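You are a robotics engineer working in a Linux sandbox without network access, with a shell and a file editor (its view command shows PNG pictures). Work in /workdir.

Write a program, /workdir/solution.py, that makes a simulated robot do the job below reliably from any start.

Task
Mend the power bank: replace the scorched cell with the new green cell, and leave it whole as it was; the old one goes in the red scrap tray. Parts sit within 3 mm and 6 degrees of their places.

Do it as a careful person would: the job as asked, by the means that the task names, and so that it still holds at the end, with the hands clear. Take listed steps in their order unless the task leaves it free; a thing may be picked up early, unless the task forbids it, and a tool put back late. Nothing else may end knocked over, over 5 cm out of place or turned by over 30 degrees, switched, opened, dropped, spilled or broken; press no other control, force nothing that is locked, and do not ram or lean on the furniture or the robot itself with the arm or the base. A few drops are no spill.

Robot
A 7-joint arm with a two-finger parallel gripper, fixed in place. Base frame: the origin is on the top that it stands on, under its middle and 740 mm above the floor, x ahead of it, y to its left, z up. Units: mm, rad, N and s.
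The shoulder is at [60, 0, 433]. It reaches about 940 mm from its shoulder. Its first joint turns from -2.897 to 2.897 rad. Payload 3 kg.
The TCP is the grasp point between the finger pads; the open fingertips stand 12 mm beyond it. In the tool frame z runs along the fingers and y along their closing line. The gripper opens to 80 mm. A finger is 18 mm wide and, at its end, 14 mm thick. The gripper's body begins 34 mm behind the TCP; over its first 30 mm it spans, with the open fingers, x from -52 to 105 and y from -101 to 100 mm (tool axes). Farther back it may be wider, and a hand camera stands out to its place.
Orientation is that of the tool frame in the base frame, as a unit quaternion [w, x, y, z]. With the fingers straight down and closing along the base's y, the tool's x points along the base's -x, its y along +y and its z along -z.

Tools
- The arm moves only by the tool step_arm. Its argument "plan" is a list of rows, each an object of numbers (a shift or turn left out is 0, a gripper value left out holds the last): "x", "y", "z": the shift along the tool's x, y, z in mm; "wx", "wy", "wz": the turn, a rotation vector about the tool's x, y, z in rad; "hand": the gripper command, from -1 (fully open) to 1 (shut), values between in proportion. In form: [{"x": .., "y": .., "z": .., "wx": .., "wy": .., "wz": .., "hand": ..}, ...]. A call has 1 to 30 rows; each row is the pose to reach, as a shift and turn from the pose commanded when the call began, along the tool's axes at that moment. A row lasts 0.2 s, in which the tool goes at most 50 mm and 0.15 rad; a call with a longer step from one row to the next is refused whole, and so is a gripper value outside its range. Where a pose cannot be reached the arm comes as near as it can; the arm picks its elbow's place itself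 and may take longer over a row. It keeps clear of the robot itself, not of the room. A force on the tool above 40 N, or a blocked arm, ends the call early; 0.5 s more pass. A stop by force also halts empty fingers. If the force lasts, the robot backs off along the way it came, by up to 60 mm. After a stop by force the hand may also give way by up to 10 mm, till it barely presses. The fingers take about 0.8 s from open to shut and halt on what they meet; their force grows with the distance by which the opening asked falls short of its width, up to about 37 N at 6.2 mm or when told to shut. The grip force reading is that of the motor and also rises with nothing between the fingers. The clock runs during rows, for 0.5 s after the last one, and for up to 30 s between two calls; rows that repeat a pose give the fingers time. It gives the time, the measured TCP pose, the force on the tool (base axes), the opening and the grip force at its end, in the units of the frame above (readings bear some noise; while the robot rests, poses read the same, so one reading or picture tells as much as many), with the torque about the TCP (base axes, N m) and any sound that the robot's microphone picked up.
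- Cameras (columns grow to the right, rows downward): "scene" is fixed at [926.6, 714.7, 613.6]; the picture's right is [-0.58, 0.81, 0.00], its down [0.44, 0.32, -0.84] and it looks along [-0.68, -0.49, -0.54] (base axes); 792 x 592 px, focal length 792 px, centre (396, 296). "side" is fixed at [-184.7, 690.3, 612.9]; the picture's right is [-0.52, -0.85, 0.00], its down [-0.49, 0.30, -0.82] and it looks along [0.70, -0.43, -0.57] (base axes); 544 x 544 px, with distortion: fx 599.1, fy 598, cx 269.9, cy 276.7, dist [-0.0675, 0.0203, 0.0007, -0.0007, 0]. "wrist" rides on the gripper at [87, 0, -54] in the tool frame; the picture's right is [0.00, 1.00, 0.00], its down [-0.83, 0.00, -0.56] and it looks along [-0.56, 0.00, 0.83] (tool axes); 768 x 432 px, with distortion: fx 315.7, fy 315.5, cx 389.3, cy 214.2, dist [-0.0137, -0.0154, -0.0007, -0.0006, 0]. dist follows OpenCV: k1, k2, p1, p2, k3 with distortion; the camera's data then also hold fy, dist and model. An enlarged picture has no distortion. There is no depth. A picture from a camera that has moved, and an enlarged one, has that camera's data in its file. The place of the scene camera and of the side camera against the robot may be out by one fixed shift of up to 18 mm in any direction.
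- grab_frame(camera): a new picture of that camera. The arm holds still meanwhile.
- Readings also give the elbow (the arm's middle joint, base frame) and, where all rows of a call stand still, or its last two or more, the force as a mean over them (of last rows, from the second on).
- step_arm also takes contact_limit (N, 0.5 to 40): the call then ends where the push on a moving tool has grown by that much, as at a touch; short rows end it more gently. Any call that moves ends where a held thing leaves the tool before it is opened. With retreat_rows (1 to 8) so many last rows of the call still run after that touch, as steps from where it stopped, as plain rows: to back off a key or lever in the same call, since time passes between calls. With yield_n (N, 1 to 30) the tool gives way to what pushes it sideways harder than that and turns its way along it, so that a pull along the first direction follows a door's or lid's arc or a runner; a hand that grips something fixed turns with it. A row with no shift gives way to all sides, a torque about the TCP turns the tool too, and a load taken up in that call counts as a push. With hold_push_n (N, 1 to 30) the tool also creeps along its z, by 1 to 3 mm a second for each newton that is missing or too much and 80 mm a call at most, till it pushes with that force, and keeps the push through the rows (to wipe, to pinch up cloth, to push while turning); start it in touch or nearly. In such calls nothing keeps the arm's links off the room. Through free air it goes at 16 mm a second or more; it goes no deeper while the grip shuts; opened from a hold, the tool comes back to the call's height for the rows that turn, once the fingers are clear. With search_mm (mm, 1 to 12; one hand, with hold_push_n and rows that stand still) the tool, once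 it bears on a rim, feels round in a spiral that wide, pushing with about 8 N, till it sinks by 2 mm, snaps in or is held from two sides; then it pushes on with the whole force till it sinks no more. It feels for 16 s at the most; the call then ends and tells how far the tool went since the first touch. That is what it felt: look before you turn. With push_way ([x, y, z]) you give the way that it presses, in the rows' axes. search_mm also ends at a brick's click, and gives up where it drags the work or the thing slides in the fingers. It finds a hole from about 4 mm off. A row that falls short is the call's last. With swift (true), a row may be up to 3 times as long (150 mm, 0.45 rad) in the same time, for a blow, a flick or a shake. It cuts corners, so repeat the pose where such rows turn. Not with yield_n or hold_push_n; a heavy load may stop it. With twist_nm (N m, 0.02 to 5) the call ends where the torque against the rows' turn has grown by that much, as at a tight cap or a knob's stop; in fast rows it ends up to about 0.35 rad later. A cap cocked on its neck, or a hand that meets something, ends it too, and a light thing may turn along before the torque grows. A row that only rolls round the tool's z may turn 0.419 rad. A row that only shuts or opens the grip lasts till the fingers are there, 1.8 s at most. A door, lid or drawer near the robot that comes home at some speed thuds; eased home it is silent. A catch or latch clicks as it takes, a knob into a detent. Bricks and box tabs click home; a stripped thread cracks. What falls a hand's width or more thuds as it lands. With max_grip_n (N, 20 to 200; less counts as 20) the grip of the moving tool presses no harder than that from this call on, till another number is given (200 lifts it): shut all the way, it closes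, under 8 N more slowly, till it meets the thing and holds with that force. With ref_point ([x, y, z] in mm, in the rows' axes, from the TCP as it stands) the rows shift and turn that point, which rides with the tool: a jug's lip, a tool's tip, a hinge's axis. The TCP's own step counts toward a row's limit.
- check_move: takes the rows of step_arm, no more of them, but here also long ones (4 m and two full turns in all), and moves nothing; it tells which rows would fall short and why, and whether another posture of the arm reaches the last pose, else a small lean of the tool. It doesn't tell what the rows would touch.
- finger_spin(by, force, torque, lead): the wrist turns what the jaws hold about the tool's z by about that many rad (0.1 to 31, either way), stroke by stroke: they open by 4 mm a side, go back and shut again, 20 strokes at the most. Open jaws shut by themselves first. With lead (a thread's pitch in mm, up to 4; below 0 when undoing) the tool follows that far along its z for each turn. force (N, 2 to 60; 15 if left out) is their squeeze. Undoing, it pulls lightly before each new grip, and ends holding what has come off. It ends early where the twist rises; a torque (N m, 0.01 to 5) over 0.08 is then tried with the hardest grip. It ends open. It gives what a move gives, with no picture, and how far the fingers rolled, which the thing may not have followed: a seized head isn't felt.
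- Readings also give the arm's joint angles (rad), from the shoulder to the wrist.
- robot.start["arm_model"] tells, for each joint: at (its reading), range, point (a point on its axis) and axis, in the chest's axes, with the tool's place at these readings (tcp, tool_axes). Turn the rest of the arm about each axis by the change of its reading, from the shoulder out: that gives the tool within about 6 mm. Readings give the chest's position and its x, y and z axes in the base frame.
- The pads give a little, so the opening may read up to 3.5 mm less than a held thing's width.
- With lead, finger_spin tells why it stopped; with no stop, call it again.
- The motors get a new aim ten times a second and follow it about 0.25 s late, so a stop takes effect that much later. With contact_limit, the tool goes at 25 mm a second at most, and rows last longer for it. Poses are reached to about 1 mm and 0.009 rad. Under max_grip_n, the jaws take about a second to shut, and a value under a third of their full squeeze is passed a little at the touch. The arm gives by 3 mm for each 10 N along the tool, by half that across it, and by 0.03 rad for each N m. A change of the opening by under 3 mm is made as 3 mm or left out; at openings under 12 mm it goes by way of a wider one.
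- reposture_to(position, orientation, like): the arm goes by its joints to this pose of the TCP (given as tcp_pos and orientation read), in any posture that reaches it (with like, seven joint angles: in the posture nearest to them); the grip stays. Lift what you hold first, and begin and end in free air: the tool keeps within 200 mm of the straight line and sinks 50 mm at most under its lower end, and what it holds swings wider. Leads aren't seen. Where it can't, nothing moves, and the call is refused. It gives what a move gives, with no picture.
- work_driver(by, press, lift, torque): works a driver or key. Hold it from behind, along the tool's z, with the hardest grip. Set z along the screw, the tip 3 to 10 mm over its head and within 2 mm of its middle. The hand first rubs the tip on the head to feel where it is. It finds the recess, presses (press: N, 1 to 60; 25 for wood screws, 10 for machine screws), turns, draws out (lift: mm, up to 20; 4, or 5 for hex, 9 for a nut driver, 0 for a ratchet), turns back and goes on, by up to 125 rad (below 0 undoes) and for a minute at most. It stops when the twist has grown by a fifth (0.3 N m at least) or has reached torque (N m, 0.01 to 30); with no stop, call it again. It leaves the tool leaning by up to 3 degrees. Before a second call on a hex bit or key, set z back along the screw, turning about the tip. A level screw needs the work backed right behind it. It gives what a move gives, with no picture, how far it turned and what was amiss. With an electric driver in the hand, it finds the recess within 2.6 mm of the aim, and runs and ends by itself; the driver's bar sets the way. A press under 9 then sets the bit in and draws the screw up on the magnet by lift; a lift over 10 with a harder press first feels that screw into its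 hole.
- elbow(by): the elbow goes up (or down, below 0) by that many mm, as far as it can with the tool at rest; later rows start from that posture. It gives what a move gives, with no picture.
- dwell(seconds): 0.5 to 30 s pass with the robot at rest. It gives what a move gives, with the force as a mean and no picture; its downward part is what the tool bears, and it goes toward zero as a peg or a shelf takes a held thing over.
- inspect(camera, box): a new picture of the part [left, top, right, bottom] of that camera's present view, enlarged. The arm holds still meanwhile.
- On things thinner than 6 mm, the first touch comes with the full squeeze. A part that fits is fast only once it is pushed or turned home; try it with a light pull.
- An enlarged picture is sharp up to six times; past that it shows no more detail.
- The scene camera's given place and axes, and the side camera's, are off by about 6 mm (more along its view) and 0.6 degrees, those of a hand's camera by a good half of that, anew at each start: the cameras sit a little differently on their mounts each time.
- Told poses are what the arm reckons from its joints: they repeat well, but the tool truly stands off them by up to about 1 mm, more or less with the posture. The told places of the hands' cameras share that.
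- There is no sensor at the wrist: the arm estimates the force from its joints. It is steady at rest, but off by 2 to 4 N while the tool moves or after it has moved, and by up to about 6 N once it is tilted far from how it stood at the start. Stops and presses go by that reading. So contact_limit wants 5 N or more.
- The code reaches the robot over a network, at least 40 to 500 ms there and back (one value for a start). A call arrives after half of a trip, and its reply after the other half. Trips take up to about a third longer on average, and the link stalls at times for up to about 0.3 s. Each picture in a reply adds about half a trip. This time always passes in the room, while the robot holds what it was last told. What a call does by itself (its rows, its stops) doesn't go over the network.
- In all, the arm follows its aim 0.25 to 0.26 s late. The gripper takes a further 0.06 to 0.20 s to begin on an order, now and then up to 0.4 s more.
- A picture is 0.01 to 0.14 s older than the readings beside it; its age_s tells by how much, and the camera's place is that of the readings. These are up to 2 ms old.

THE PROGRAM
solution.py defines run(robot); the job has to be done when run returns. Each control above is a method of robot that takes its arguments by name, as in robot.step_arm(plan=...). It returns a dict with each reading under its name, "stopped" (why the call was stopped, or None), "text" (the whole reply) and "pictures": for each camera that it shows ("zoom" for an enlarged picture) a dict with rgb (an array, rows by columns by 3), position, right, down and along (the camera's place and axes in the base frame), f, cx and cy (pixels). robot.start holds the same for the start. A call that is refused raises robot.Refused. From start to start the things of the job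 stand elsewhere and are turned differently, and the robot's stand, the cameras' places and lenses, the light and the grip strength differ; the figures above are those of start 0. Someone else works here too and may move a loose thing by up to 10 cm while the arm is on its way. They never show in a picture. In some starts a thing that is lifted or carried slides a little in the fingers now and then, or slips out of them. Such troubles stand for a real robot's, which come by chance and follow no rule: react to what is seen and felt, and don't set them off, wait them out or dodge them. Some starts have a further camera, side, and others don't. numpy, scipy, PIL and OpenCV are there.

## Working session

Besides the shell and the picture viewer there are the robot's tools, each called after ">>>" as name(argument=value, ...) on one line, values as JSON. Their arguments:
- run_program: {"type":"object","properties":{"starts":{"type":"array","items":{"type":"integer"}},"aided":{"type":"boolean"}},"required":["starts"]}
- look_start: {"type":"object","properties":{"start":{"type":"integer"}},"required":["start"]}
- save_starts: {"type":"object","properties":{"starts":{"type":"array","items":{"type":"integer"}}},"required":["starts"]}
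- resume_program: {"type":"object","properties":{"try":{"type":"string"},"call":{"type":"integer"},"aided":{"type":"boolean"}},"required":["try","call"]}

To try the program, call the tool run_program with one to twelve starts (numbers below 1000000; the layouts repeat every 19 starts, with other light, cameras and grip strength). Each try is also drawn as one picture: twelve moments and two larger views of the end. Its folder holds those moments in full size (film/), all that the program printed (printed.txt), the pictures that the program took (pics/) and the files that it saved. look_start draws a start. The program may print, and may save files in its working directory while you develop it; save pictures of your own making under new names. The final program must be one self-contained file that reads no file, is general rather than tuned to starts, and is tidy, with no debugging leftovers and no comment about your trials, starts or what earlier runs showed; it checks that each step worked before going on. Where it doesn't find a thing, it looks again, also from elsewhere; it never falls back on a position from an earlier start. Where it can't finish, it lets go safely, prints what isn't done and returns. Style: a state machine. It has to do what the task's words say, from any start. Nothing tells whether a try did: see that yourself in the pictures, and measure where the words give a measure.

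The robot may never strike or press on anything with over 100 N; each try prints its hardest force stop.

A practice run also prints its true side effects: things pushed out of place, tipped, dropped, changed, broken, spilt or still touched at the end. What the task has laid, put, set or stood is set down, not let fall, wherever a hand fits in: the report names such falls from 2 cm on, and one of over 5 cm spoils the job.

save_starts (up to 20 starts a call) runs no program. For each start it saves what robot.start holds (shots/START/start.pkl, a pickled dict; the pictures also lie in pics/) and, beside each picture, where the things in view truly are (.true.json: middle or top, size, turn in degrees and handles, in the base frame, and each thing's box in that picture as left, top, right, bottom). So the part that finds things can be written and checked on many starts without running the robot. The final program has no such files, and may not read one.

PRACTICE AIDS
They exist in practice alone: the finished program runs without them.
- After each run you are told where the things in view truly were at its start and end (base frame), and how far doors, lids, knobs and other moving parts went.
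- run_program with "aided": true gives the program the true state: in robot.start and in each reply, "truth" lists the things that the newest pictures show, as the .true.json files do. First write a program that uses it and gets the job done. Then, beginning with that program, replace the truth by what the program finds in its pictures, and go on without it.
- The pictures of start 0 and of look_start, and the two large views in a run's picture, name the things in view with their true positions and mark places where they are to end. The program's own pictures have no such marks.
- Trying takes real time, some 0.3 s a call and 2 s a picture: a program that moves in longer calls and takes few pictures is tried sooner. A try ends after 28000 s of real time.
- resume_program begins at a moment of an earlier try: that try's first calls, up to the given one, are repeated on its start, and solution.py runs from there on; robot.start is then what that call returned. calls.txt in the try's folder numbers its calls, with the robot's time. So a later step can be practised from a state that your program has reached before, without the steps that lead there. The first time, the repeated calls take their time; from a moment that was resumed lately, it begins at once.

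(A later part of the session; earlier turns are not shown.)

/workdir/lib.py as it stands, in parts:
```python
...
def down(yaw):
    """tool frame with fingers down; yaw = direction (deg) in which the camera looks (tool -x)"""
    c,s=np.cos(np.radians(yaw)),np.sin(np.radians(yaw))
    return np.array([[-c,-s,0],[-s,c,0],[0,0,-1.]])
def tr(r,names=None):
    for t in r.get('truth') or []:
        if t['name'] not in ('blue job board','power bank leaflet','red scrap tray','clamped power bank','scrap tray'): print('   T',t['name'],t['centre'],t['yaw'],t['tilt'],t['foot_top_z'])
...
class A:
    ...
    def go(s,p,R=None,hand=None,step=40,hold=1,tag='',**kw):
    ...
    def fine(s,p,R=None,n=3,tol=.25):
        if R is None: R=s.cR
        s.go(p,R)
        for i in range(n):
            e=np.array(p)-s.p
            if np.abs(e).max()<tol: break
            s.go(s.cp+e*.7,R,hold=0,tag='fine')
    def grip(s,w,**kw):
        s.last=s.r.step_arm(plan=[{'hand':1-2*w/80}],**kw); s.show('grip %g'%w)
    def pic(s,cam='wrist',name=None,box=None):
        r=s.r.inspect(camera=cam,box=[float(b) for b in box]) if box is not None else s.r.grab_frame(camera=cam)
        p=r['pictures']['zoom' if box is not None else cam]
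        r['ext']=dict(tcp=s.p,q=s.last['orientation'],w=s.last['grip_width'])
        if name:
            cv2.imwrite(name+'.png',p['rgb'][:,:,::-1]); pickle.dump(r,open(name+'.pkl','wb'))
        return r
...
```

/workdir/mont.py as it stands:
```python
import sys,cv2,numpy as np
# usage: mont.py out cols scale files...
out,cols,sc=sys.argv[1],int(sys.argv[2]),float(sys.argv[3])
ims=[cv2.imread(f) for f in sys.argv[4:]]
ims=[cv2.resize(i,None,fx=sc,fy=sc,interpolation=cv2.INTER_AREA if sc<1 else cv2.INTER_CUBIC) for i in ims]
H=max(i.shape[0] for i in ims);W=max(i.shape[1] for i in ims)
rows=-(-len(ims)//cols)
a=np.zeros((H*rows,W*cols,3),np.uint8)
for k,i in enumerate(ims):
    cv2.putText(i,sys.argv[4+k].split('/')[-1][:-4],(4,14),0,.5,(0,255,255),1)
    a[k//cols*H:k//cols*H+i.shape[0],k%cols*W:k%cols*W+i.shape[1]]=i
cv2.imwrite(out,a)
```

```bash
cd /workdir/runs/008_start0 && grep -v "   T" printed.txt | cut -c1-190 | sed -n '1,6p;20,36p'; grep -c heard printed.txt; tail -1 calls.txt;  python3 /workdir/mont.py /workdir/tmp/b.png 2 1 K0z.png K1z.png K3z.png K4z.png n1.png n2.png
```

```text
go [480, 300, 100]  134.1 p [480.1, 299.1, 100.1] q [0.0, -0.001, 1.0, -0.002] F [0.5, -1.5, -1.2] T [0.08, 0.0, -0.21] w 16.6 g 37.3 
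go [290, 365, 100]  136.3 p [289.8, 364.1, 99.3] q [0.0, -0.001, 1.0, -0.002] F [0.7, -1.7, -0.7] T [0.18, 0.07, -0.03] w 16.6 g 37.6 
go [290, 365, 35]  137.7 p [289.9, 363.7, 34.5] q [0.0, -0.001, 1.0, -0.002] F [0.3, -1.1, -1.3] T [0.0, -0.07, 0.01] w 16.6 g 37.2 
go [290, 365, 22]  139.4 p [289.7, 363.9, 27.0] q [0.0, -0.001, 1.0, -0.002] F [-1.0, 0.8, 0.2] T [-0.2, -0.18, -0.07] w 16.6 g 37.0 ['stopped in row 5: the force on the tool changed by as m
grip 26 140.5 p [289.7, 363.9, 27.0] q [0.0, -0.001, 1.0, -0.002] F [-1.1, 1.1, -0.5] T [-0.24, -0.2, -0.07] w 25.9 g 0.0 
go [290, 365, 120]  142.0 p [289.4, 364.6, 120.0] q [0.0, -0.001, 1.0, -0.002] F [0.8, -0.6, -0.1] T [-0.03, 0.05, -0.11] w 25.9 g 0.1 
go [235, 282, 120]  171.4 p [235.0, 281.5, 119.9] q [0.002, 0.059, 0.998, -0.002] F [-0.2, 0.7, -0.1] T [-0.03, -0.02, -0.01] w 80.0 g 0.2 
grip 30 172.8 p [235.3, 281.5, 119.9] q [0.001, 0.058, 0.998, -0.002] F [-0.3, 0.7, 0.1] T [-0.04, -0.04, 0.0] w 29.8 g 0.1 
go [235.0, 282.5, 45.0]  174.1 p [235.2, 282.5, 44.9] q [0.001, 0.058, 0.998, -0.002] F [-0.5, -0.3, -0.6] T [-0.03, -0.06, -0.16] w 29.8 g 0.0 
go [235.0, 282.5, 23.7]  175.2 p [235.3, 281.6, 24.2] q [0.001, 0.058, 0.998, -0.002] F [0.4, -1.1, 0.7] T [-0.04, -0.01, -0.03] w 29.8 g 0.1 
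go [234.8, 283.1, 23.3] fine 176.2 p [234.6, 282.4, 22.9] q [0.001, 0.058, 0.998, -0.002] F [0.8, -0.8, 1.2] T [-0.02, 0.1, -0.02] w 29.8 g 0.1 
go [235.1, 283.2, 23.9] fine 177.1 p [235.7, 283.1, 24.3] q [0.001, 0.058, 0.998, -0.002] F [0.4, -1.5, 0.6] T [0.03, 0.04, -0.11] w 29.8 g 0.1 
go [234.6, 282.8, 23.5] fine 178.0 p [234.9, 282.2, 24.2] q [0.001, 0.058, 0.998, -0.002] F [0.6, -2.1, 0.8] T [0.04, 0.11, -0.11] w 29.8 g 0.1 
grip 0 179.6 p [234.9, 282.2, 23.9] q [0.001, 0.058, 0.998, -0.002] F [0.5, -2.1, 1.2] T [0.05, 0.08, -0.12] w 17.0 g 37.3 
go [235, 282, 110]  181.1 p [235.3, 281.8, 110.2] q [0.001, 0.058, 0.998, -0.002] F [1.3, -1.4, -1.1] T [0.13, 0.08, -0.18] w 17.0 g 36.5 
go [491.2, 299.4, 107.8]  183.8 p [491.5, 300.3, 107.8] q [0.002, -0.004, 0.981, -0.192] F [-0.3, -1.3, 0.8] T [0.18, -0.07, 0.0] w 17.0 g 36.7 
go [491.2, 299.4, 70.8]  184.9 p [491.1, 300.2, 70.8] q [0.001, -0.004, 0.981, -0.192] F [0.8, -0.9, 0.1] T [0.15, -0.02, -0.08] w 17.0 g 37.4 
go [491.3, 298.8, 70.9] fine 185.8 p [491.9, 299.5, 70.5] q [0.001, -0.004, 0.981, -0.192] F [0.7, -0.7, 0.0] T [0.07, 0.0, -0.05] w 17.0 g 36.6 
go [490.8, 298.7, 71.1] fine 186.8 p [492.0, 299.4, 71.6] q [0.001, -0.004, 0.981, -0.192] F [1.2, 0.1, 0.4] T [0.02, -0.02, -0.15] w 17.0 g 36.6 
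go [490.2, 298.7, 70.6] fine 187.7 p [490.4, 299.8, 71.6] q [0.001, -0.004, 0.981, -0.192] F [-0.4, -0.8, -0.4] T [0.1, -0.07, 0.01] w 17.0 g 36.3 
go [491.2, 299.4, 49.8]  191.1 p [491.4, 299.1, 53.2] q [0.001, -0.002, 0.981, -0.193] F [1.1, -2.6, 1.0] T [0.05, 0.08, -0.03] w 17.0 g 37.5 ['stopped in row 11: the force on the tool chang
go [491.4, 299.1, 53.9]  192.5 p [491.4, 299.3, 53.6] q [0.0, -0.002, 0.981, -0.193] F [0.1, -4.7, -0.7] T [0.04, -0.05, -0.12] w 17.0 g 37.3 
grip 22 193.8 p [491.5, 299.6, 53.6] q [0.0, -0.002, 0.981, -0.193] F [-0.2, -1.9, -0.3] T [0.04, -0.08, -0.03] w 21.8 g 0.0 
0
180 203.2 s grab_frame
```

View /workdir/tmp/b.png

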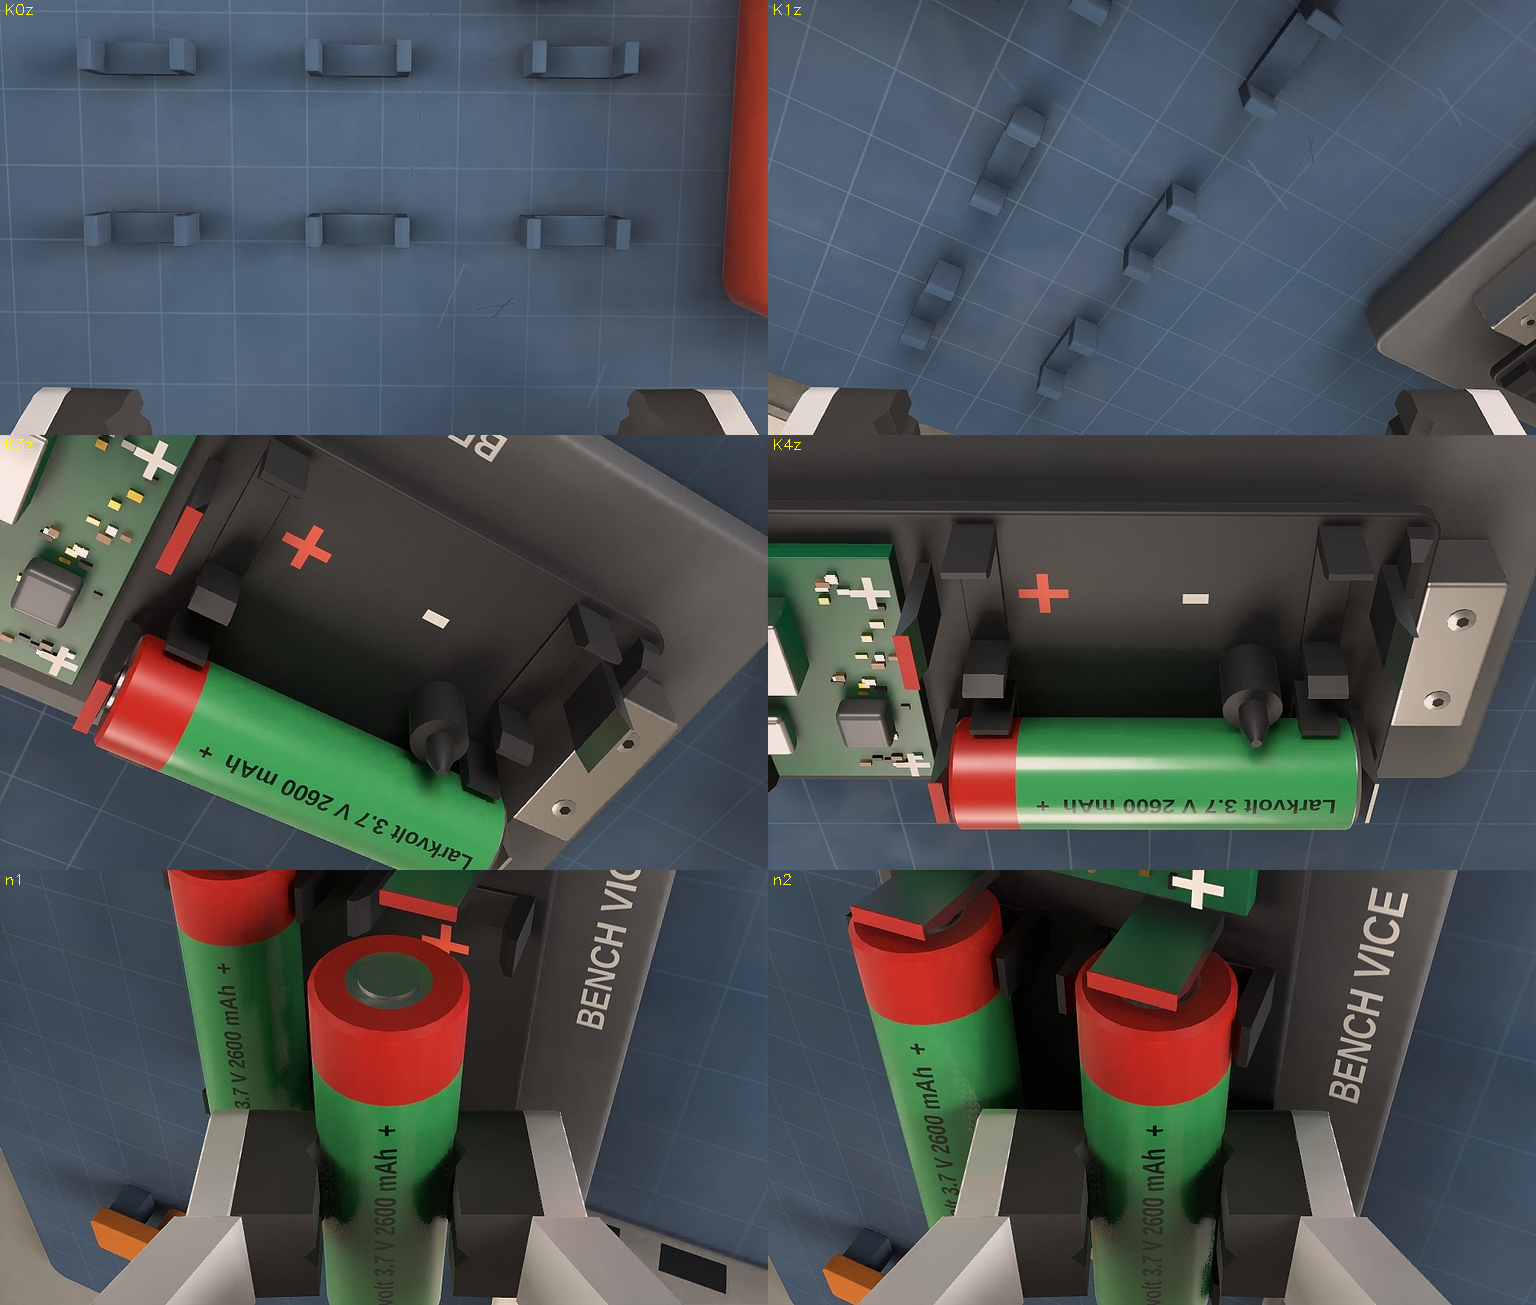

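```bash
cd /workdir && cat > ex8.py <<'E'
def run(robot):
    a=A(robot)
    R=down(0)
    a.grip(62)
    a.go([640.5,201,110],R)
    a.go([640.5,201,45],R)
    a.fine([640.5,201,27.5],R,n=1)
    a.grip(0)
    a.go([640.5,201,100],R)
    a.go([506.3,280.4,100],R)
    a.fine([506.3,280.4,76],R)
    tr(a.pic('wrist','s1',[229,240,549,420]))
    a.go([506.3,280.4,60],R,contact_limit=6,step=2)
    tr(a.pic('wrist','s2',[229,240,549,420]))
    p=a.p
    for dz in (1,2,3,4,5,6):
        a.go(p-[0,0,dz],R)
        if 'heard' in a.last['text']: break
    tr(a.pic('wrist','s3',[229,240,549,420]))
    a.go([506.3,280.4,64.5],R)
    a.grip(62)
    a.go([506.3,280.4,100],R)
    tr(a.pic('wrist','s4'))
    a.grip(80)
    a.go([620,340.8,100],R)
    a.fine([620,340.8,22.5],R,n=1)
    a.grip(0)
    a.go([620,340.8,100],R)
    a.go([475,280.4,100],R)
    a.fine([475,280.4,80],R)
    a.go([475,280.4,45],R,contact_limit=6,step=3)
    tr(a.pic('wrist','l2'))
    p=a.p
    for dz in (1,2,3,4,5,6,7,8):
        a.go(p-[0,0,dz],R)
        if 'heard' in a.last['text']: break
    a.go([475,280.4,51.4],R)
    a.grip(80)
    a.go([475,280.4,120],R)
    tr(a.pic('wrist','l3'))
E
cat lib.py ex8.py > solution.py
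```

```text
(no output)
```

>>> resume_program(try="008_start0", call=180, aided=true)

```text
start 0: the program ran to its end; ended at 258 s after 45 calls; force stops 0; side effects: none; picture: runs/009_start0/film.png
truly, at the start (base frame, mm): green cell middle [235.0, 282.0, 15.0], turned 173.0 degrees; power bank lid middle [475.0, 280.0, 49.0], turned -180.0 degrees; red scrap tray top [290.0, 365.0, 10.0], turned -180.0 degrees; scrap tray middle [290.0, 365.0, 19.0], turned -180.0 degrees; clamped power bank middle [475.0, 280.0, 29.0], turned -180.0 degrees
truly, at the end (base frame, mm): green cell middle [491.0, 265.0, 45.0], turned 180.0 degrees; green cell middle [492.0, 295.0, 45.0], turned 180.0 degrees; cell strap middle [506.0, 281.0, 54.0], turned 180.0 degrees; power bank lid middle [475.0, 280.0, 50.0], turned -180.0 degrees; scorched cell middle [293.0, 362.0, 19.0], turned -180.0 degrees; red scrap tray top [290.0, 365.0, 10.0], turned -180.0 degrees; clamped power bank middle [475.0, 280.0, 29.0], turned 180.0 degrees; blue job board middle [475.0, 265.0, 9.0], turned -180.0 degrees; scrap tray middle [290.0, 365.0, 19.0], turned -180.0 degrees; power bank leaflet middle [397.0, -27.0, 133.0], turned 171.0 degrees
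241.2 p [475.1, 280.3, 79.9] q [0.001, 0.001, 1.0, 0.002] F [-0.5, -0.6, -1.1] T [-0.03, -0.04, -0.03] w 58.6 g 37.0 
go [475.0, 280.4, 45.0]  243.6 p [475.4, 280.8, 62.7] q [0.001, 0.0, 1.0, 0.002] F [-0.1, -1.0, 0.1] T [0.01, -0.04, -0.03] w 58.6 g 36.8 ['stopped in row 8: the force on the tool changed by as much as was asked; the commanded pos']
   T green cell [491.0, 265.0, 45.0] 180.0 15 [34.0, 56.0]
   T green cell [491.0, 295.0, 45.0] 180.0 15 [34.0, 56.0]
   T cell strap [506.0, 281.0, 54.0] 180.0 0 [46.0, 62.0]
   T power bank lid [475.0, 281.0, 60.0] -180.0 0 [46.0, 74.0]
   T scorched cell [292.0, 362.0, 19.0] -180.0 38 [6.0, 32.0]
go [475.4, 280.8, 61.7]  245.1 p [475.4, 280.8, 62.6] q [0.002, 0.001, 1.0, 0.0] F [-0.7, -1.3, 2.4] T [-0.05, -0.06, -0.05] w 58.6 g 36.5 
go [475.4, 280.8, 60.7]  246.2 p [475.5, 280.9, 62.5] q [0.002, 0.002, 1.0, -0.001] F [-1.3, -1.3, 4.9] T [-0.14, -0.03, -0.07] w 58.6 g 37.1 
go [475.4, 280.8, 59.7]  247.3 p [475.7, 281.0, 62.5] q [0.002, 0.002, 1.0, -0.002] F [-2.2, -1.5, 7.5] T [-0.23, -0.04, -0.1] w 58.6 g 37.3 
go [475.4, 280.8, 58.7]  248.4 p [475.8, 281.0, 62.4] q [0.002, 0.002, 1.0, -0.002] F [-1.2, -0.5, 9.5] T [-0.26, -0.02, -0.06] w 58.6 g 36.5 
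go [475.4, 280.8, 57.7]  249.6 p [475.8, 281.0, 62.4] q [0.002, 0.002, 1.0, -0.003] F [-1.6, -1.0, 11.9] T [-0.31, 0.01, -0.07] w 58.6 g 36.8 
go [475.4, 280.8, 56.7]  250.7 p [476.0, 281.1, 62.3] q [0.003, 0.002, 1.0, -0.004] F [-2.2, -1.3, 14.7] T [-0.39, 0.0, -0.11] w 58.6 g 37.0 
go [475.4, 280.8, 55.7]  251.8 p [476.2, 281.1, 62.2] q [0.003, 0.003, 1.0, -0.005] F [-2.9, -1.2, 17.3] T [-0.49, 0.02, -0.12] w 58.6 g 37.0 
go [475.4, 280.8, 54.7]  253.0 p [476.3, 281.2, 62.2] q [0.003, 0.003, 1.0, -0.005] F [-2.4, -1.2, 17.2] T [-0.47, 0.02, -0.11] w 58.6 g 37.0 
go [475.0, 280.4, 51.4]  254.1 p [476.5, 281.5, 61.8] q [0.004, 0.002, 1.0, -0.007] F [-4.1, -0.5, 26.6] T [-0.82, -0.07, -0.09] w 58.6 g 36.5 
grip 80 256.0 p [476.5, 281.0, 61.6] q [0.003, 0.003, 1.0, -0.007] F [-0.5, 0.4, 1.5] T [-0.08, -0.11, -0.1] w 80.0 g 0.1 
go [475.0, 280.4, 120.0]  257.3 p [474.8, 280.1, 119.8] q [0.001, 0.003, 1.0, 0.003] F [0.2, -0.7, -0.1] T [0.02, 0.03, -0.06] w 80.0 g 0.2 
   T green cell [491.0, 265.0, 45.0] 180.0 15 [34.0, 56.0]
   T green cell [492.0, 295.0, 45.0] 180.0 15 [34.0, 56.0]
   T cell strap [506.0, 281.0, 54.0] 180.0 0 [46.0, 62.0]
   T power bank lid [475.0, 280.0, 50.0] -180.0 0 [36.0, 64.0]
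   T scorched cell [293.0, 362.0, 19.0] -180.0 38 [6.0, 32.0]
```

```bash
cd /workdir/runs/009_start0 && grep -v "T green\|T scorch\| fine " printed.txt | sed 's/ q \[[^]]*\]//; s/stopped in row.*asked[^\x27]*/CONTACT/' | cut -c1-190
```

```text
grip 62 204.8 p [491.2, 295.8, 99.7] F [-1.5, -1.9, 0.5] T [0.0, -0.22, -0.09] w 62.1 g 0.0 
go [640.5, 201.0, 110.0]  206.8 p [639.9, 200.3, 109.7] F [-1.3, 0.0, -0.2] T [-0.1, -0.12, -0.04] w 62.1 g 0.1 
go [640.5, 201.0, 45.0]  208.1 p [639.9, 200.5, 44.7] F [-0.1, -1.3, 0.6] T [0.05, -0.05, -0.03] w 62.1 g 0.1 
go [640.5, 201.0, 27.5]  209.2 p [640.5, 201.1, 27.6] F [1.2, -1.7, -0.8] T [0.03, 0.06, 0.02] w 62.1 g 0.2 
grip 0 210.9 p [640.4, 201.1, 27.4] F [1.3, -1.4, -1.1] T [0.03, 0.07, -0.01] w 47.0 g 36.9 
go [640.5, 201.0, 100.0]  212.3 p [640.0, 200.9, 100.2] F [-0.4, -0.4, -0.4] T [0.08, -0.13, -0.12] w 47.0 g 37.0 
go [506.3, 280.4, 100.0]  214.1 p [505.6, 280.7, 100.0] F [-0.3, -1.2, -1.2] T [0.01, -0.14, -0.15] w 47.0 g 36.7 
go [506.3, 280.4, 76.0]  215.2 p [506.2, 280.3, 76.0] F [0.2, -0.4, -1.0] T [-0.01, -0.07, -0.01] w 47.0 g 37.0 
   T cell strap [506.0, 281.0, 66.0] 180.0 0 [58.0, 73.0]
   T power bank lid [620.0, 341.0, 20.0] 180.0 0 [6.0, 34.0]
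go [506.3, 280.4, 60.0]  217.9 p [506.2, 280.2, 64.7] F [0.8, -1.4, -0.7] T [-0.06, 0.06, -0.04] w 47.0 g 37.2 ['CONTACT']
   T cell strap [506.0, 280.0, 54.0] 180.0 0 [46.0, 62.0]
   T power bank lid [620.0, 341.0, 20.0] 180.0 0 [6.0, 34.0]
go [506.2, 280.2, 63.7]  219.4 p [506.2, 280.3, 64.7] F [1.4, -2.7, 1.4] T [-0.1, 0.04, -0.03] w 47.0 g 36.8 
go [506.2, 280.2, 62.7]  220.5 p [506.2, 280.3, 64.6] F [0.5, -3.3, 3.9] T [-0.12, 0.07, -0.04] w 47.0 g 37.3 
go [506.2, 280.2, 61.7]  221.6 p [506.4, 280.4, 64.6] F [-0.2, -3.9, 6.5] T [-0.13, 0.08, -0.04] w 47.0 g 36.9 
go [506.2, 280.2, 60.7]  222.8 p [506.4, 280.4, 64.6] F [-1.4, -4.5, 9.1] T [-0.15, 0.11, -0.04] w 47.0 g 37.5 
go [506.2, 280.2, 59.7]  223.9 p [506.4, 280.4, 64.5] F [-2.3, -5.0, 11.5] T [-0.17, 0.13, -0.05] w 47.0 g 37.1 
go [506.2, 280.2, 58.7]  225.0 p [506.5, 280.5, 64.5] F [-3.0, -5.6, 14.0] T [-0.17, 0.14, -0.05] w 47.0 g 37.7 
   T cell strap [506.0, 281.0, 54.0] 180.0 0 [46.0, 62.0]
   T power bank lid [620.0, 341.0, 20.0] 180.0 0 [6.0, 34.0]
go [506.3, 280.4, 64.5]  226.5 p [506.3, 280.5, 64.7] F [1.9, -3.0, -0.2] T [-0.09, 0.06, -0.03] w 47.0 g 36.7 
grip 62 227.7 p [505.9, 281.0, 64.5] F [-0.2, -1.4, -0.2] T [0.05, -0.12, -0.02] w 62.1 g 0.0 
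go [506.3, 280.4, 100.0]  228.8 p [506.3, 280.8, 100.5] F [0.4, 1.0, 0.6] T [-0.27, -0.03, -0.11] w 62.1 g 0.1 
   T cell strap [506.0, 281.0, 54.0] 180.0 0 [46.0, 62.0]
   T power bank lid [620.0, 341.0, 20.0] 180.0 0 [6.0, 34.0]
grip 80 230.2 p [506.4, 280.7, 99.7] F [0.5, 0.4, -0.2] T [-0.3, -0.06, -0.07] w 80.0 g 0.0 
go [620.0, 340.8, 100.0]  231.9 p [620.3, 340.6, 100.0] F [0.3, 0.9, 2.5] T [-0.23, -0.05, -0.15] w 80.0 g 0.0 
go [620.0, 340.8, 22.5]  233.3 p [620.5, 341.1, 22.3] F [0.8, -0.4, 0.3] T [0.06, 0.08, -0.13] w 80.0 g 0.0 
grip 0 236.1 p [619.8, 340.6, 22.4] F [1.3, -0.1, -0.1] T [0.01, 0.17, -0.08] w 58.6 g 36.5 
go [620.0, 340.8, 100.0]  237.4 p [620.2, 340.9, 100.0] F [-0.2, -1.6, -0.2] T [0.03, -0.12, -0.09] w 58.6 g 36.4 
go [475.0, 280.4, 100.0]  239.1 p [474.9, 280.5, 100.4] F [1.2, -2.1, -1.2] T [0.12, 0.11, -0.12] w 58.6 g 37.1 
go [475.0, 280.4, 80.0]  240.2 p [474.7, 281.2, 80.0] F [-0.3, -0.4, -1.6] T [-0.03, -0.11, 0.07] w 58.6 g 37.0 
go [475.0, 280.4, 45.0]  243.6 p [475.4, 280.8, 62.7] F [-0.1, -1.0, 0.1] T [0.01, -0.04, -0.03] w 58.6 g 36.8 ['CONTACT']
   T cell strap [506.0, 281.0, 54.0] 180.0 0 [46.0, 62.0]
   T power bank lid [475.0, 281.0, 60.0] -180.0 0 [46.0, 74.0]
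go [475.4, 280.8, 61.7]  245.1 p [475.4, 280.8, 62.6] F [-0.7, -1.3, 2.4] T [-0.05, -0.06, -0.05] w 58.6 g 36.5 
go [475.4, 280.8, 60.7]  246.2 p [475.5, 280.9, 62.5] F [-1.3, -1.3, 4.9] T [-0.14, -0.03, -0.07] w 58.6 g 37.1 
go [475.4, 280.8, 59.7]  247.3 p [475.7, 281.0, 62.5] F [-2.2, -1.5, 7.5] T [-0.23, -0.04, -0.1] w 58.6 g 37.3 
go [475.4, 280.8, 58.7]  248.4 p [475.8, 281.0, 62.4] F [-1.2, -0.5, 9.5] T [-0.26, -0.02, -0.06] w 58.6 g 36.5 
go [475.4, 280.8, 57.7]  249.6 p [475.8, 281.0, 62.4] F [-1.6, -1.0, 11.9] T [-0.31, 0.01, -0.07] w 58.6 g 36.8 
go [475.4, 280.8, 56.7]  250.7 p [476.0, 281.1, 62.3] F [-2.2, -1.3, 14.7] T [-0.39, 0.0, -0.11] w 58.6 g 37.0 
go [475.4, 280.8, 55.7]  251.8 p [476.2, 281.1, 62.2] F [-2.9, -1.2, 17.3] T [-0.49, 0.02, -0.12] w 58.6 g 37.0 
go [475.4, 280.8, 54.7]  253.0 p [476.3, 281.2, 62.2] F [-2.4, -1.2, 17.2] T [-0.47, 0.02, -0.11] w 58.6 g 37.0 
go [475.0, 280.4, 51.4]  254.1 p [476.5, 281.5, 61.8] F [-4.1, -0.5, 26.6] T [-0.82, -0.07, -0.09] w 58.6 g 36.5 
grip 80 256.0 p [476.5, 281.0, 61.6] F [-0.5, 0.4, 1.5] T [-0.08, -0.11, -0.1] w 80.0 g 0.1 
go [475.0, 280.4, 120.0]  257.3 p [474.8, 280.1, 119.8] F [0.2, -0.7, -0.1] T [0.02, 0.03, -0.06] w 80.0 g 0.2 
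   T cell strap [506.0, 281.0, 54.0] 180.0 0 [46.0, 62.0]
   T power bank lid [475.0, 280.0, 50.0] -180.0 0 [36.0, 64.0]
```

```bash
cd /workdir && sed -n '186,204p' runs/009_start0/calls.txt | tr '\n' ';' && cat > ex9.py <<'E'
def run(robot):
    a=A(robot)
    R=down(0); a.cR=R
    a.cp=np.array([506.2,280.2,58.7])
    p=np.array([506.2,279.8,64.7])
    for dz in (7,8,9,10,11,12,13,14):
        a.go(p-[0,0,dz],R)
        if 'heard' in a.last['text']: break
    tr(a.pic('wrist','s3',[229,240,549,420]))
    a.go([506.3,279.8,64],R)
    a.go([506.3,279.8,65],R)
    a.go([506.3,279.8,65.5],R)
    a.go([506.3,279.8,64],R)
    a.grip(62)
    a.go([506.3,280.4,100],R)
    tr(a.pic('wrist','s4'))
    a.grip(80)
    a.go([620,340.8,100],R)
    a.fine([620,340.8,22.5],R,n=1)
    a.grip(0)
    a.go([620,340.8,100],R)
    a.go([475,279.7,100],R)
    a.fine([475,279.7,70],R)
    a.go([475,279.7,45],R,contact_limit=6,step=3)
    tr(a.pic('wrist','l2'))
    p=a.p
    for dz in range(2,15):
        a.go(p-[0,0,dz],R)
        if 'heard' in a.last['text']: break
    tr(a.pic('wrist','l2b'))
    a.go([475,279.7,51.4],R)
    a.grip(80)
    a.go([475,280.4,120],R)
    tr(a.pic('wrist','l3'))
E
cat lib.py ex9.py > solution.py
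```

```text
186 212.3 s step_arm;187 214.1 s step_arm;188 215.2 s step_arm;189 215.4 s inspect;190 217.9 s step_arm;191 218.2 s inspect;192 219.4 s step_arm;193 220.5 s step_arm;194 221.6 s step_arm;195 222.8 s step_arm;196 223.9 s step_arm;197 225.0 s step_arm;198 225.3 s inspect;199 226.5 s step_arm;200 227.7 s step_arm;201 228.8 s step_arm;202 229.0 s grab_frame;203 230.2 s step_arm;204 231.9 s step_arm;
```

>>> resume_program(try="009_start0", call=197, aided=true)

```text
start 0: the program ran to its end; ended at 270 s after 41 calls; force stops 0; side effects: none; picture: runs/010_start0/film.png
truly, at the start (base frame, mm): green cell middle [235.0, 282.0, 15.0], turned 173.0 degrees; power bank lid middle [475.0, 280.0, 49.0], turned -180.0 degrees; red scrap tray top [290.0, 365.0, 10.0], turned -180.0 degrees; scrap tray middle [290.0, 365.0, 19.0], turned -180.0 degrees; clamped power bank middle [475.0, 280.0, 29.0], turned -180.0 degrees
truly, at the end (base frame, mm): green cell middle [491.0, 265.0, 45.0], turned 180.0 degrees; green cell middle [492.0, 295.0, 45.0], turned 180.0 degrees; cell strap middle [506.0, 280.0, 53.0], turned 180.0 degrees; power bank lid middle [475.0, 280.0, 50.0], turned 180.0 degrees; scorched cell middle [293.0, 362.0, 19.0], turned -180.0 degrees; red scrap tray top [290.0, 365.0, 10.0], turned -180.0 degrees; clamped power bank middle [475.0, 280.0, 29.0], turned 180.0 degrees; blue job board middle [475.0, 265.0, 9.0], turned -180.0 degrees; scrap tray middle [290.0, 365.0, 19.0], turned -180.0 degrees; power bank leaflet middle [397.0, -27.0, 133.0], turned 171.0 degrees
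.0, -0.001] F [-0.9, 0.0, 9.8] T [-0.46, -0.03, -0.01] w 58.6 g 37.2 
go [475.4, 280.9, 57.7]  255.2 p [475.4, 280.7, 62.5] q [0.003, 0.001, 1.0, -0.002] F [-1.3, -0.4, 12.5] T [-0.52, 0.01, -0.04] w 58.6 g 36.8 
go [475.4, 280.9, 56.7]  256.3 p [475.6, 280.8, 62.5] q [0.003, 0.002, 1.0, -0.003] F [-2.2, -0.7, 15.2] T [-0.6, 0.0, -0.06] w 58.6 g 36.9 
go [475.4, 280.9, 55.7]  257.4 p [475.8, 280.8, 62.4] q [0.003, 0.002, 1.0, -0.003] F [-2.9, -0.6, 17.5] T [-0.7, 0.01, -0.09] w 58.6 g 36.4 
go [475.4, 280.9, 54.7]  258.5 p [476.1, 280.9, 62.4] q [0.003, 0.003, 1.0, -0.004] F [-3.6, -1.1, 20.1] T [-0.75, 0.01, -0.1] w 58.6 g 37.4 
go [475.4, 280.9, 53.7]  259.6 p [476.3, 281.0, 62.4] q [0.003, 0.003, 1.0, -0.004] F [-3.2, -0.9, 20.0] T [-0.73, 0.0, -0.09] w 58.6 g 37.3 
go [475.4, 280.9, 52.7]  260.7 p [476.5, 281.0, 62.3] q [0.003, 0.002, 1.0, -0.004] F [-2.5, -0.2, 22.0] T [-0.78, 0.03, -0.07] w 58.6 g 37.1 
go [475.4, 280.9, 51.7]  261.9 p [476.6, 280.7, 62.3] q [0.003, 0.002, 1.0, -0.005] F [-2.8, -0.4, 24.3] T [-0.84, 0.05, -0.07] w 58.6 g 36.9 
go [475.4, 280.9, 50.7]  263.0 p [476.8, 280.9, 61.9] q [0.003, 0.002, 1.0, -0.006] F [-3.4, 0.4, 27.1] T [-1.01, 0.01, -0.03] w 58.6 g 37.6 
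go [475.4, 280.9, 49.7]  264.1 p [477.3, 281.4, 61.1] q [0.004, 0.002, 1.0, -0.007] F [-3.1, -0.3, 29.3] T [-0.95, 0.03, -0.06] w 58.6 g 37.6 
go [475.4, 280.9, 48.7]  265.3 p [477.5, 281.5, 61.0] q [0.004, 0.002, 1.0, -0.007] F [-0.6, -1.1, 29.6] T [-0.96, 0.05, -0.01] w 58.6 g 36.9 
   T green cell [491.0, 265.0, 45.0] 180.0 15 [34.0, 56.0]
   T green cell [492.0, 295.0, 45.0] 180.0 15 [34.0, 56.0]
   T cell strap [506.0, 280.0, 53.0] 180.0 0 [45.0, 61.0]
   T power bank lid [477.0, 281.0, 59.0] 180.0 2 [44.0, 74.0]
   T scorched cell [293.0, 362.0, 19.0] -180.0 38 [6.0, 32.0]
go [475.0, 279.7, 51.4]  266.8 p [477.4, 281.3, 61.2] q [0.004, 0.001, 1.0, -0.004] F [0.6, 1.9, 23.2] T [-0.75, 0.04, -0.01] w 58.6 g 36.9 
grip 80 268.6 p [477.1, 280.8, 61.3] q [0.004, 0.001, 1.0, -0.004] F [0.5, -1.4, 1.4] T [0.08, -0.08, -0.05] w 79.4 g 0.1 
go [475.0, 280.4, 120.0]  269.9 p [474.6, 279.8, 119.9] q [0.001, 0.001, 1.0, -0.001] F [0.0, -1.4, -0.4] T [0.18, -0.05, 0.03] w 79.4 g 0.1 
   T green cell [491.0, 265.0, 45.0] 180.0 15 [34.0, 56.0]
   T green cell [492.0, 295.0, 45.0] 180.0 15 [34.0, 56.0]
   T cell strap [506.0, 280.0, 53.0] 180.0 0 [45.0, 61.0]
   T power bank lid [475.0, 280.0, 50.0] 180.0 0 [36.0, 64.0]
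   T scorched cell [293.0, 362.0, 19.0] -180.0 38 [6.0, 32.0]
```

```bash
cd /workdir/runs/010_start0 && grep -v "T green\|T scorch\| fine " printed.txt | sed 's/ q \[[^]]*\]//; s/stopped in row.*asked[^\x27]*/CONTACT/' | cut -c1-170
```

```text
go [506.2, 279.8, 57.7]  226.2 p [506.6, 280.5, 64.3] F [-4.7, -5.0, 16.4] T [-0.14, 0.19, -0.04] w 47.0 g 36.9 
go [506.2, 279.8, 56.7]  227.3 p [506.6, 280.0, 63.5] F [-4.9, -3.9, 17.3] T [-0.28, 0.13, -0.04] w 47.0 g 37.1 ['heard: snap']
   T cell strap [506.0, 280.0, 53.0] 180.0 0 [45.0, 61.0]
   T power bank lid [620.0, 341.0, 20.0] 180.0 0 [6.0, 34.0]
go [506.3, 279.8, 64.0]  228.8 p [506.6, 280.0, 63.5] F [1.2, 0.3, -0.4] T [-0.21, 0.01, -0.04] w 47.0 g 37.2 
go [506.3, 279.8, 65.0]  229.9 p [506.6, 280.0, 63.5] F [1.8, 0.8, -3.5] T [-0.2, 0.02, -0.04] w 47.0 g 37.1 
go [506.3, 279.8, 65.5]  231.0 p [506.6, 280.0, 63.5] F [2.2, 1.3, -6.4] T [-0.21, 0.01, -0.04] w 47.0 g 36.7 
go [506.3, 279.8, 64.0]  232.1 p [506.6, 280.0, 63.5] F [1.1, 0.7, -4.2] T [-0.23, 0.03, -0.03] w 47.0 g 36.5 
grip 62 233.2 p [506.7, 280.1, 63.7] F [1.6, 0.1, -1.4] T [-0.07, 0.12, 0.01] w 62.1 g 0.0 
go [506.3, 280.4, 100.0]  234.3 p [506.2, 280.6, 100.0] F [0.8, -1.0, -0.6] T [0.09, 0.0, -0.05] w 62.1 g 0.0 
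   T cell strap [506.0, 280.0, 53.0] 180.0 0 [45.0, 61.0]
   T power bank lid [620.0, 341.0, 20.0] 180.0 0 [6.0, 34.0]
grip 80 235.8 p [506.3, 280.6, 99.8] F [2.2, -0.8, 0.9] T [-0.01, 0.15, -0.03] w 80.0 g 0.1 
go [620.0, 340.8, 100.0]  237.5 p [619.7, 340.6, 100.1] F [1.6, -1.0, 0.3] T [-0.03, 0.09, 0.04] w 80.0 g 0.0 
go [620.0, 340.8, 22.5]  238.9 p [619.9, 341.3, 22.6] F [0.7, -0.7, -1.0] T [-0.02, 0.1, -0.04] w 80.0 g 0.1 
grip 0 241.7 p [620.4, 340.8, 22.4] F [-0.6, -1.1, -0.1] T [-0.02, -0.03, -0.07] w 58.6 g 37.6 
go [620.0, 340.8, 100.0]  243.0 p [619.8, 341.1, 100.3] F [-0.4, -0.4, -0.3] T [0.01, -0.07, -0.08] w 58.6 g 37.4 
go [475.0, 279.7, 100.0]  244.7 p [475.0, 280.2, 99.5] F [1.1, 0.3, -0.3] T [0.02, 0.06, -0.07] w 58.6 g 36.6 
go [475.0, 279.7, 70.0]  245.8 p [474.5, 280.3, 69.5] F [-0.1, 0.7, -0.9] T [-0.11, -0.03, -0.03] w 58.6 g 37.1 
go [475.0, 279.7, 45.0]  250.2 p [475.4, 280.9, 62.7] F [0.6, 0.0, 1.2] T [-0.21, 0.05, -0.05] w 58.6 g 37.1 ['CONTACT']
   T cell strap [506.0, 280.0, 53.0] 180.0 0 [45.0, 61.0]
   T power bank lid [475.0, 281.0, 60.0] -180.0 0 [46.0, 74.0]
go [475.4, 280.9, 60.7]  251.7 p [475.3, 280.7, 62.6] F [1.0, 0.4, 5.1] T [-0.28, 0.05, -0.05] w 58.6 g 36.6 
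go [475.4, 280.9, 59.7]  252.9 p [475.3, 280.6, 62.7] F [-0.3, -0.1, 7.7] T [-0.37, -0.03, 0.01] w 58.6 g 37.4 
go [475.4, 280.9, 58.7]  254.1 p [475.3, 280.6, 62.6] F [-0.9, 0.0, 9.8] T [-0.46, -0.03, -0.01] w 58.6 g 37.2 
go [475.4, 280.9, 57.7]  255.2 p [475.4, 280.7, 62.5] F [-1.3, -0.4, 12.5] T [-0.52, 0.01, -0.04] w 58.6 g 36.8 
go [475.4, 280.9, 56.7]  256.3 p [475.6, 280.8, 62.5] F [-2.2, -0.7, 15.2] T [-0.6, 0.0, -0.06] w 58.6 g 36.9 
go [475.4, 280.9, 55.7]  257.4 p [475.8, 280.8, 62.4] F [-2.9, -0.6, 17.5] T [-0.7, 0.01, -0.09] w 58.6 g 36.4 
go [475.4, 280.9, 54.7]  258.5 p [476.1, 280.9, 62.4] F [-3.6, -1.1, 20.1] T [-0.75, 0.01, -0.1] w 58.6 g 37.4 
go [475.4, 280.9, 53.7]  259.6 p [476.3, 281.0, 62.4] F [-3.2, -0.9, 20.0] T [-0.73, 0.0, -0.09] w 58.6 g 37.3 
go [475.4, 280.9, 52.7]  260.7 p [476.5, 281.0, 62.3] F [-2.5, -0.2, 22.0] T [-0.78, 0.03, -0.07] w 58.6 g 37.1 
go [475.4, 280.9, 51.7]  261.9 p [476.6, 280.7, 62.3] F [-2.8, -0.4, 24.3] T [-0.84, 0.05, -0.07] w 58.6 g 36.9 
go [475.4, 280.9, 50.7]  263.0 p [476.8, 280.9, 61.9] F [-3.4, 0.4, 27.1] T [-1.01, 0.01, -0.03] w 58.6 g 37.6 
go [475.4, 280.9, 49.7]  264.1 p [477.3, 281.4, 61.1] F [-3.1, -0.3, 29.3] T [-0.95, 0.03, -0.06] w 58.6 g 37.6 
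go [475.4, 280.9, 48.7]  265.3 p [477.5, 281.5, 61.0] F [-0.6, -1.1, 29.6] T [-0.96, 0.05, -0.01] w 58.6 g 36.9 
   T cell strap [506.0, 280.0, 53.0] 180.0 0 [45.0, 61.0]
   T power bank lid [477.0, 281.0, 59.0] 180.0 2 [44.0, 74.0]
go [475.0, 279.7, 51.4]  266.8 p [477.4, 281.3, 61.2] F [0.6, 1.9, 23.2] T [-0.75, 0.04, -0.01] w 58.6 g 36.9 
grip 80 268.6 p [477.1, 280.8, 61.3] F [0.5, -1.4, 1.4] T [0.08, -0.08, -0.05] w 79.4 g 0.1 
go [475.0, 280.4, 120.0]  269.9 p [474.6, 279.8, 119.9] F [0.0, -1.4, -0.4] T [0.18, -0.05, 0.03] w 79.4 g 0.1 
   T cell strap [506.0, 280.0, 53.0] 180.0 0 [45.0, 61.0]
   T power bank lid [475.0, 280.0, 50.0] 180.0 0 [36.0, 64.0]
```

```bash
cd /workdir && tail -2 runs/010_start0/calls.txt && cat > ex10.py <<'E'
def run(robot):
    a=A(robot)
    R=down(0); a.cR=R
    a.pic('wrist','b0',[229,60,549,240])
    a.grip(0)
    a.go([475,280,82],R)
    a.go([475,280,72],R,contact_limit=5,step=1)
    p=a.p
    for dz in range(2,15):
        a.go(p-[0,0,dz],R)
        if 'heard' in a.last['text']: break
    a.go([475,280.4,120],R)
    tr(a.pic('wrist','l3'))
    a.go([475,280,82],R)
    a.go([475,280,72],R,contact_limit=5,step=1)
    a.go([475,280.4,120],R)
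    a.grip(70)
    a.fine([475,279.7,51.4],R)
    a.grip(0)
    a.pic('wrist','b1',[229,160,549,340])
    p=a.p
    for dz in (.5,1,1.5,2,2.5,3,3.5,4,5):
        a.go(p+[0,0,dz],R)
        if 'heard' in a.last['text']: break
    a.go(p+[0,0,20],R)
    a.go(p+[0,0,-2],R,contact_limit=6,step=2)
    a.go(a.p,R,hold=10,hold_push_n=28)
    a.go(a.p,R)
    a.grip(70)
    a.go([475,280.4,120],R)
    tr(a.pic('wrist','l4'))
E
cat lib.py ex10.py > solution.py
```

```text
237 269.9 s step_arm
238 270.2 s grab_frame
```

>>> resume_program(try="010_start0", call=237, aided=true)

```text
start 0: the program ran to its end; ended at 328 s after 45 calls; force stops 0; side effects: none; picture: runs/011_start0/film.png
truly, at the start (base frame, mm): green cell middle [235.0, 282.0, 15.0], turned 173.0 degrees; power bank lid middle [475.0, 280.0, 49.0], turned -180.0 degrees; red scrap tray top [290.0, 365.0, 10.0], turned -180.0 degrees; scrap tray middle [290.0, 365.0, 19.0], turned -180.0 degrees; clamped power bank middle [475.0, 280.0, 29.0], turned -180.0 degrees
truly, at the end (base frame, mm): green cell middle [492.0, 265.0, 45.0], turned -180.0 degrees; green cell middle [492.0, 296.0, 45.0], turned 180.0 degrees; cell strap middle [507.0, 281.0, 53.0], turned 180.0 degrees; power bank lid middle [476.0, 281.0, 49.0], turned 180.0 degrees; scorched cell middle [293.0, 362.0, 19.0], turned -180.0 degrees; red scrap tray top [290.0, 365.0, 10.0], turned 180.0 degrees; clamped power bank middle [476.0, 281.0, 29.0], turned -180.0 degrees; blue job board middle [475.0, 265.0, 9.0], turned -180.0 degrees; scrap tray middle [290.0, 365.0, 19.0], turned 180.0 degrees; power bank leaflet middle [397.0, -27.0, 133.0], turned 171.0 degrees
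, 0.01, -0.02] w 58.6 g 36.6 
go [474.7, 280.2, 52.3]  306.1 p [474.7, 280.2, 51.8] q [0.001, 0.0, 1.0, -0.001] F [3.0, 0.8, -3.9] T [0.0, 0.0, -0.01] w 58.6 g 36.7 
go [474.7, 280.2, 52.8]  307.2 p [474.7, 280.2, 51.8] q [0.001, 0.0, 1.0, -0.001] F [2.2, -0.1, -4.1] T [-0.02, 0.0, 0.0] w 58.6 g 37.0 
go [474.7, 280.2, 53.3]  308.3 p [474.7, 280.2, 51.8] q [0.001, 0.0, 1.0, -0.001] F [2.5, 0.3, -7.1] T [-0.04, 0.0, 0.0] w 58.6 g 37.0 
go [474.7, 280.2, 53.8]  309.5 p [474.6, 280.2, 51.8] q [0.001, 0.0, 1.0, -0.001] F [2.4, 0.2, -7.5] T [-0.06, 0.02, 0.0] w 58.6 g 37.0 
go [474.7, 280.2, 54.3]  310.6 p [474.6, 280.2, 51.8] q [0.001, 0.0, 1.0, -0.001] F [2.7, 0.3, -10.4] T [-0.02, -0.03, 0.0] w 58.6 g 37.2 
go [474.7, 280.2, 54.8]  311.7 p [474.6, 280.2, 51.8] q [0.001, 0.0, 1.0, -0.001] F [2.7, 0.3, -10.7] T [-0.06, 0.01, 0.0] w 58.6 g 37.3 
go [474.7, 280.2, 55.3]  312.9 p [474.6, 280.1, 51.8] q [0.001, 0.0, 1.0, -0.001] F [3.4, 0.6, -13.6] T [-0.04, 0.0, 0.02] w 58.6 g 37.4 
go [474.7, 280.2, 55.8]  314.0 p [474.6, 280.1, 51.8] q [0.001, 0.0, 1.0, -0.001] F [3.0, 0.3, -13.8] T [-0.04, 0.01, 0.0] w 58.6 g 36.5 
go [474.7, 280.2, 56.8]  315.9 p [474.7, 280.2, 56.6] q [0.001, 0.0, 1.0, -0.001] F [1.4, -0.3, 0.4] T [-0.09, 0.08, -0.1] w 58.6 g 37.0 ['heard: pop']
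go [474.7, 280.2, 71.8]  317.1 p [473.8, 279.8, 71.6] q [0.001, 0.0, 1.0, 0.0] F [0.3, -1.1, -1.4] T [0.07, -0.07, 0.0] w 58.6 g 36.9 
go [474.7, 280.2, 49.8]  320.2 p [474.5, 280.2, 51.6] q [0.001, 0.0, 1.0, -0.001] F [0.6, 1.4, 1.5] T [-0.26, 0.05, 0.0] w 58.6 g 37.6 ['stopped in row 12: the force on the tool changed by as much as was asked; the commanded po']
go [474.5, 280.2, 51.6]  323.2 p [475.1, 280.2, 50.5] q [0.001, 0.0, 1.0, -0.001] F [-7.5, -5.5, 27.0] T [-0.17, 0.12, 0.07] w 58.6 g 36.9 ['heard: snap']
go [475.1, 280.2, 50.5]  324.3 p [475.1, 280.3, 50.5] q [0.002, 0.0, 1.0, -0.001] F [-7.6, -5.1, 27.1] T [-0.2, 0.09, 0.07] w 58.6 g 37.3 
grip 70 325.9 p [475.0, 280.2, 50.4] q [0.002, 0.0, 1.0, -0.001] F [0.5, 0.3, 0.0] T [-0.09, 0.01, 0.08] w 70.4 g 0.0 
go [475.0, 280.4, 120.0]  327.2 p [473.7, 280.2, 110.2] q [0.002, 0.0, 1.0, -0.001] F [0.3, -1.1, 0.5] T [-0.03, 0.05, -0.12] w 70.4 g 0.1 
   T green cell [492.0, 265.0, 45.0] -180.0 15 [34.0, 56.0]
   T green cell [492.0, 296.0, 45.0] 180.0 15 [34.0, 56.0]
   T cell strap [507.0, 281.0, 53.0] 180.0 0 [45.0, 61.0]
   T power bank lid [476.0, 281.0, 49.0] 180.0 0 [35.0, 63.0]
   T scorched cell [293.0, 362.0, 19.0] -180.0 38 [6.0, 32.0]
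```

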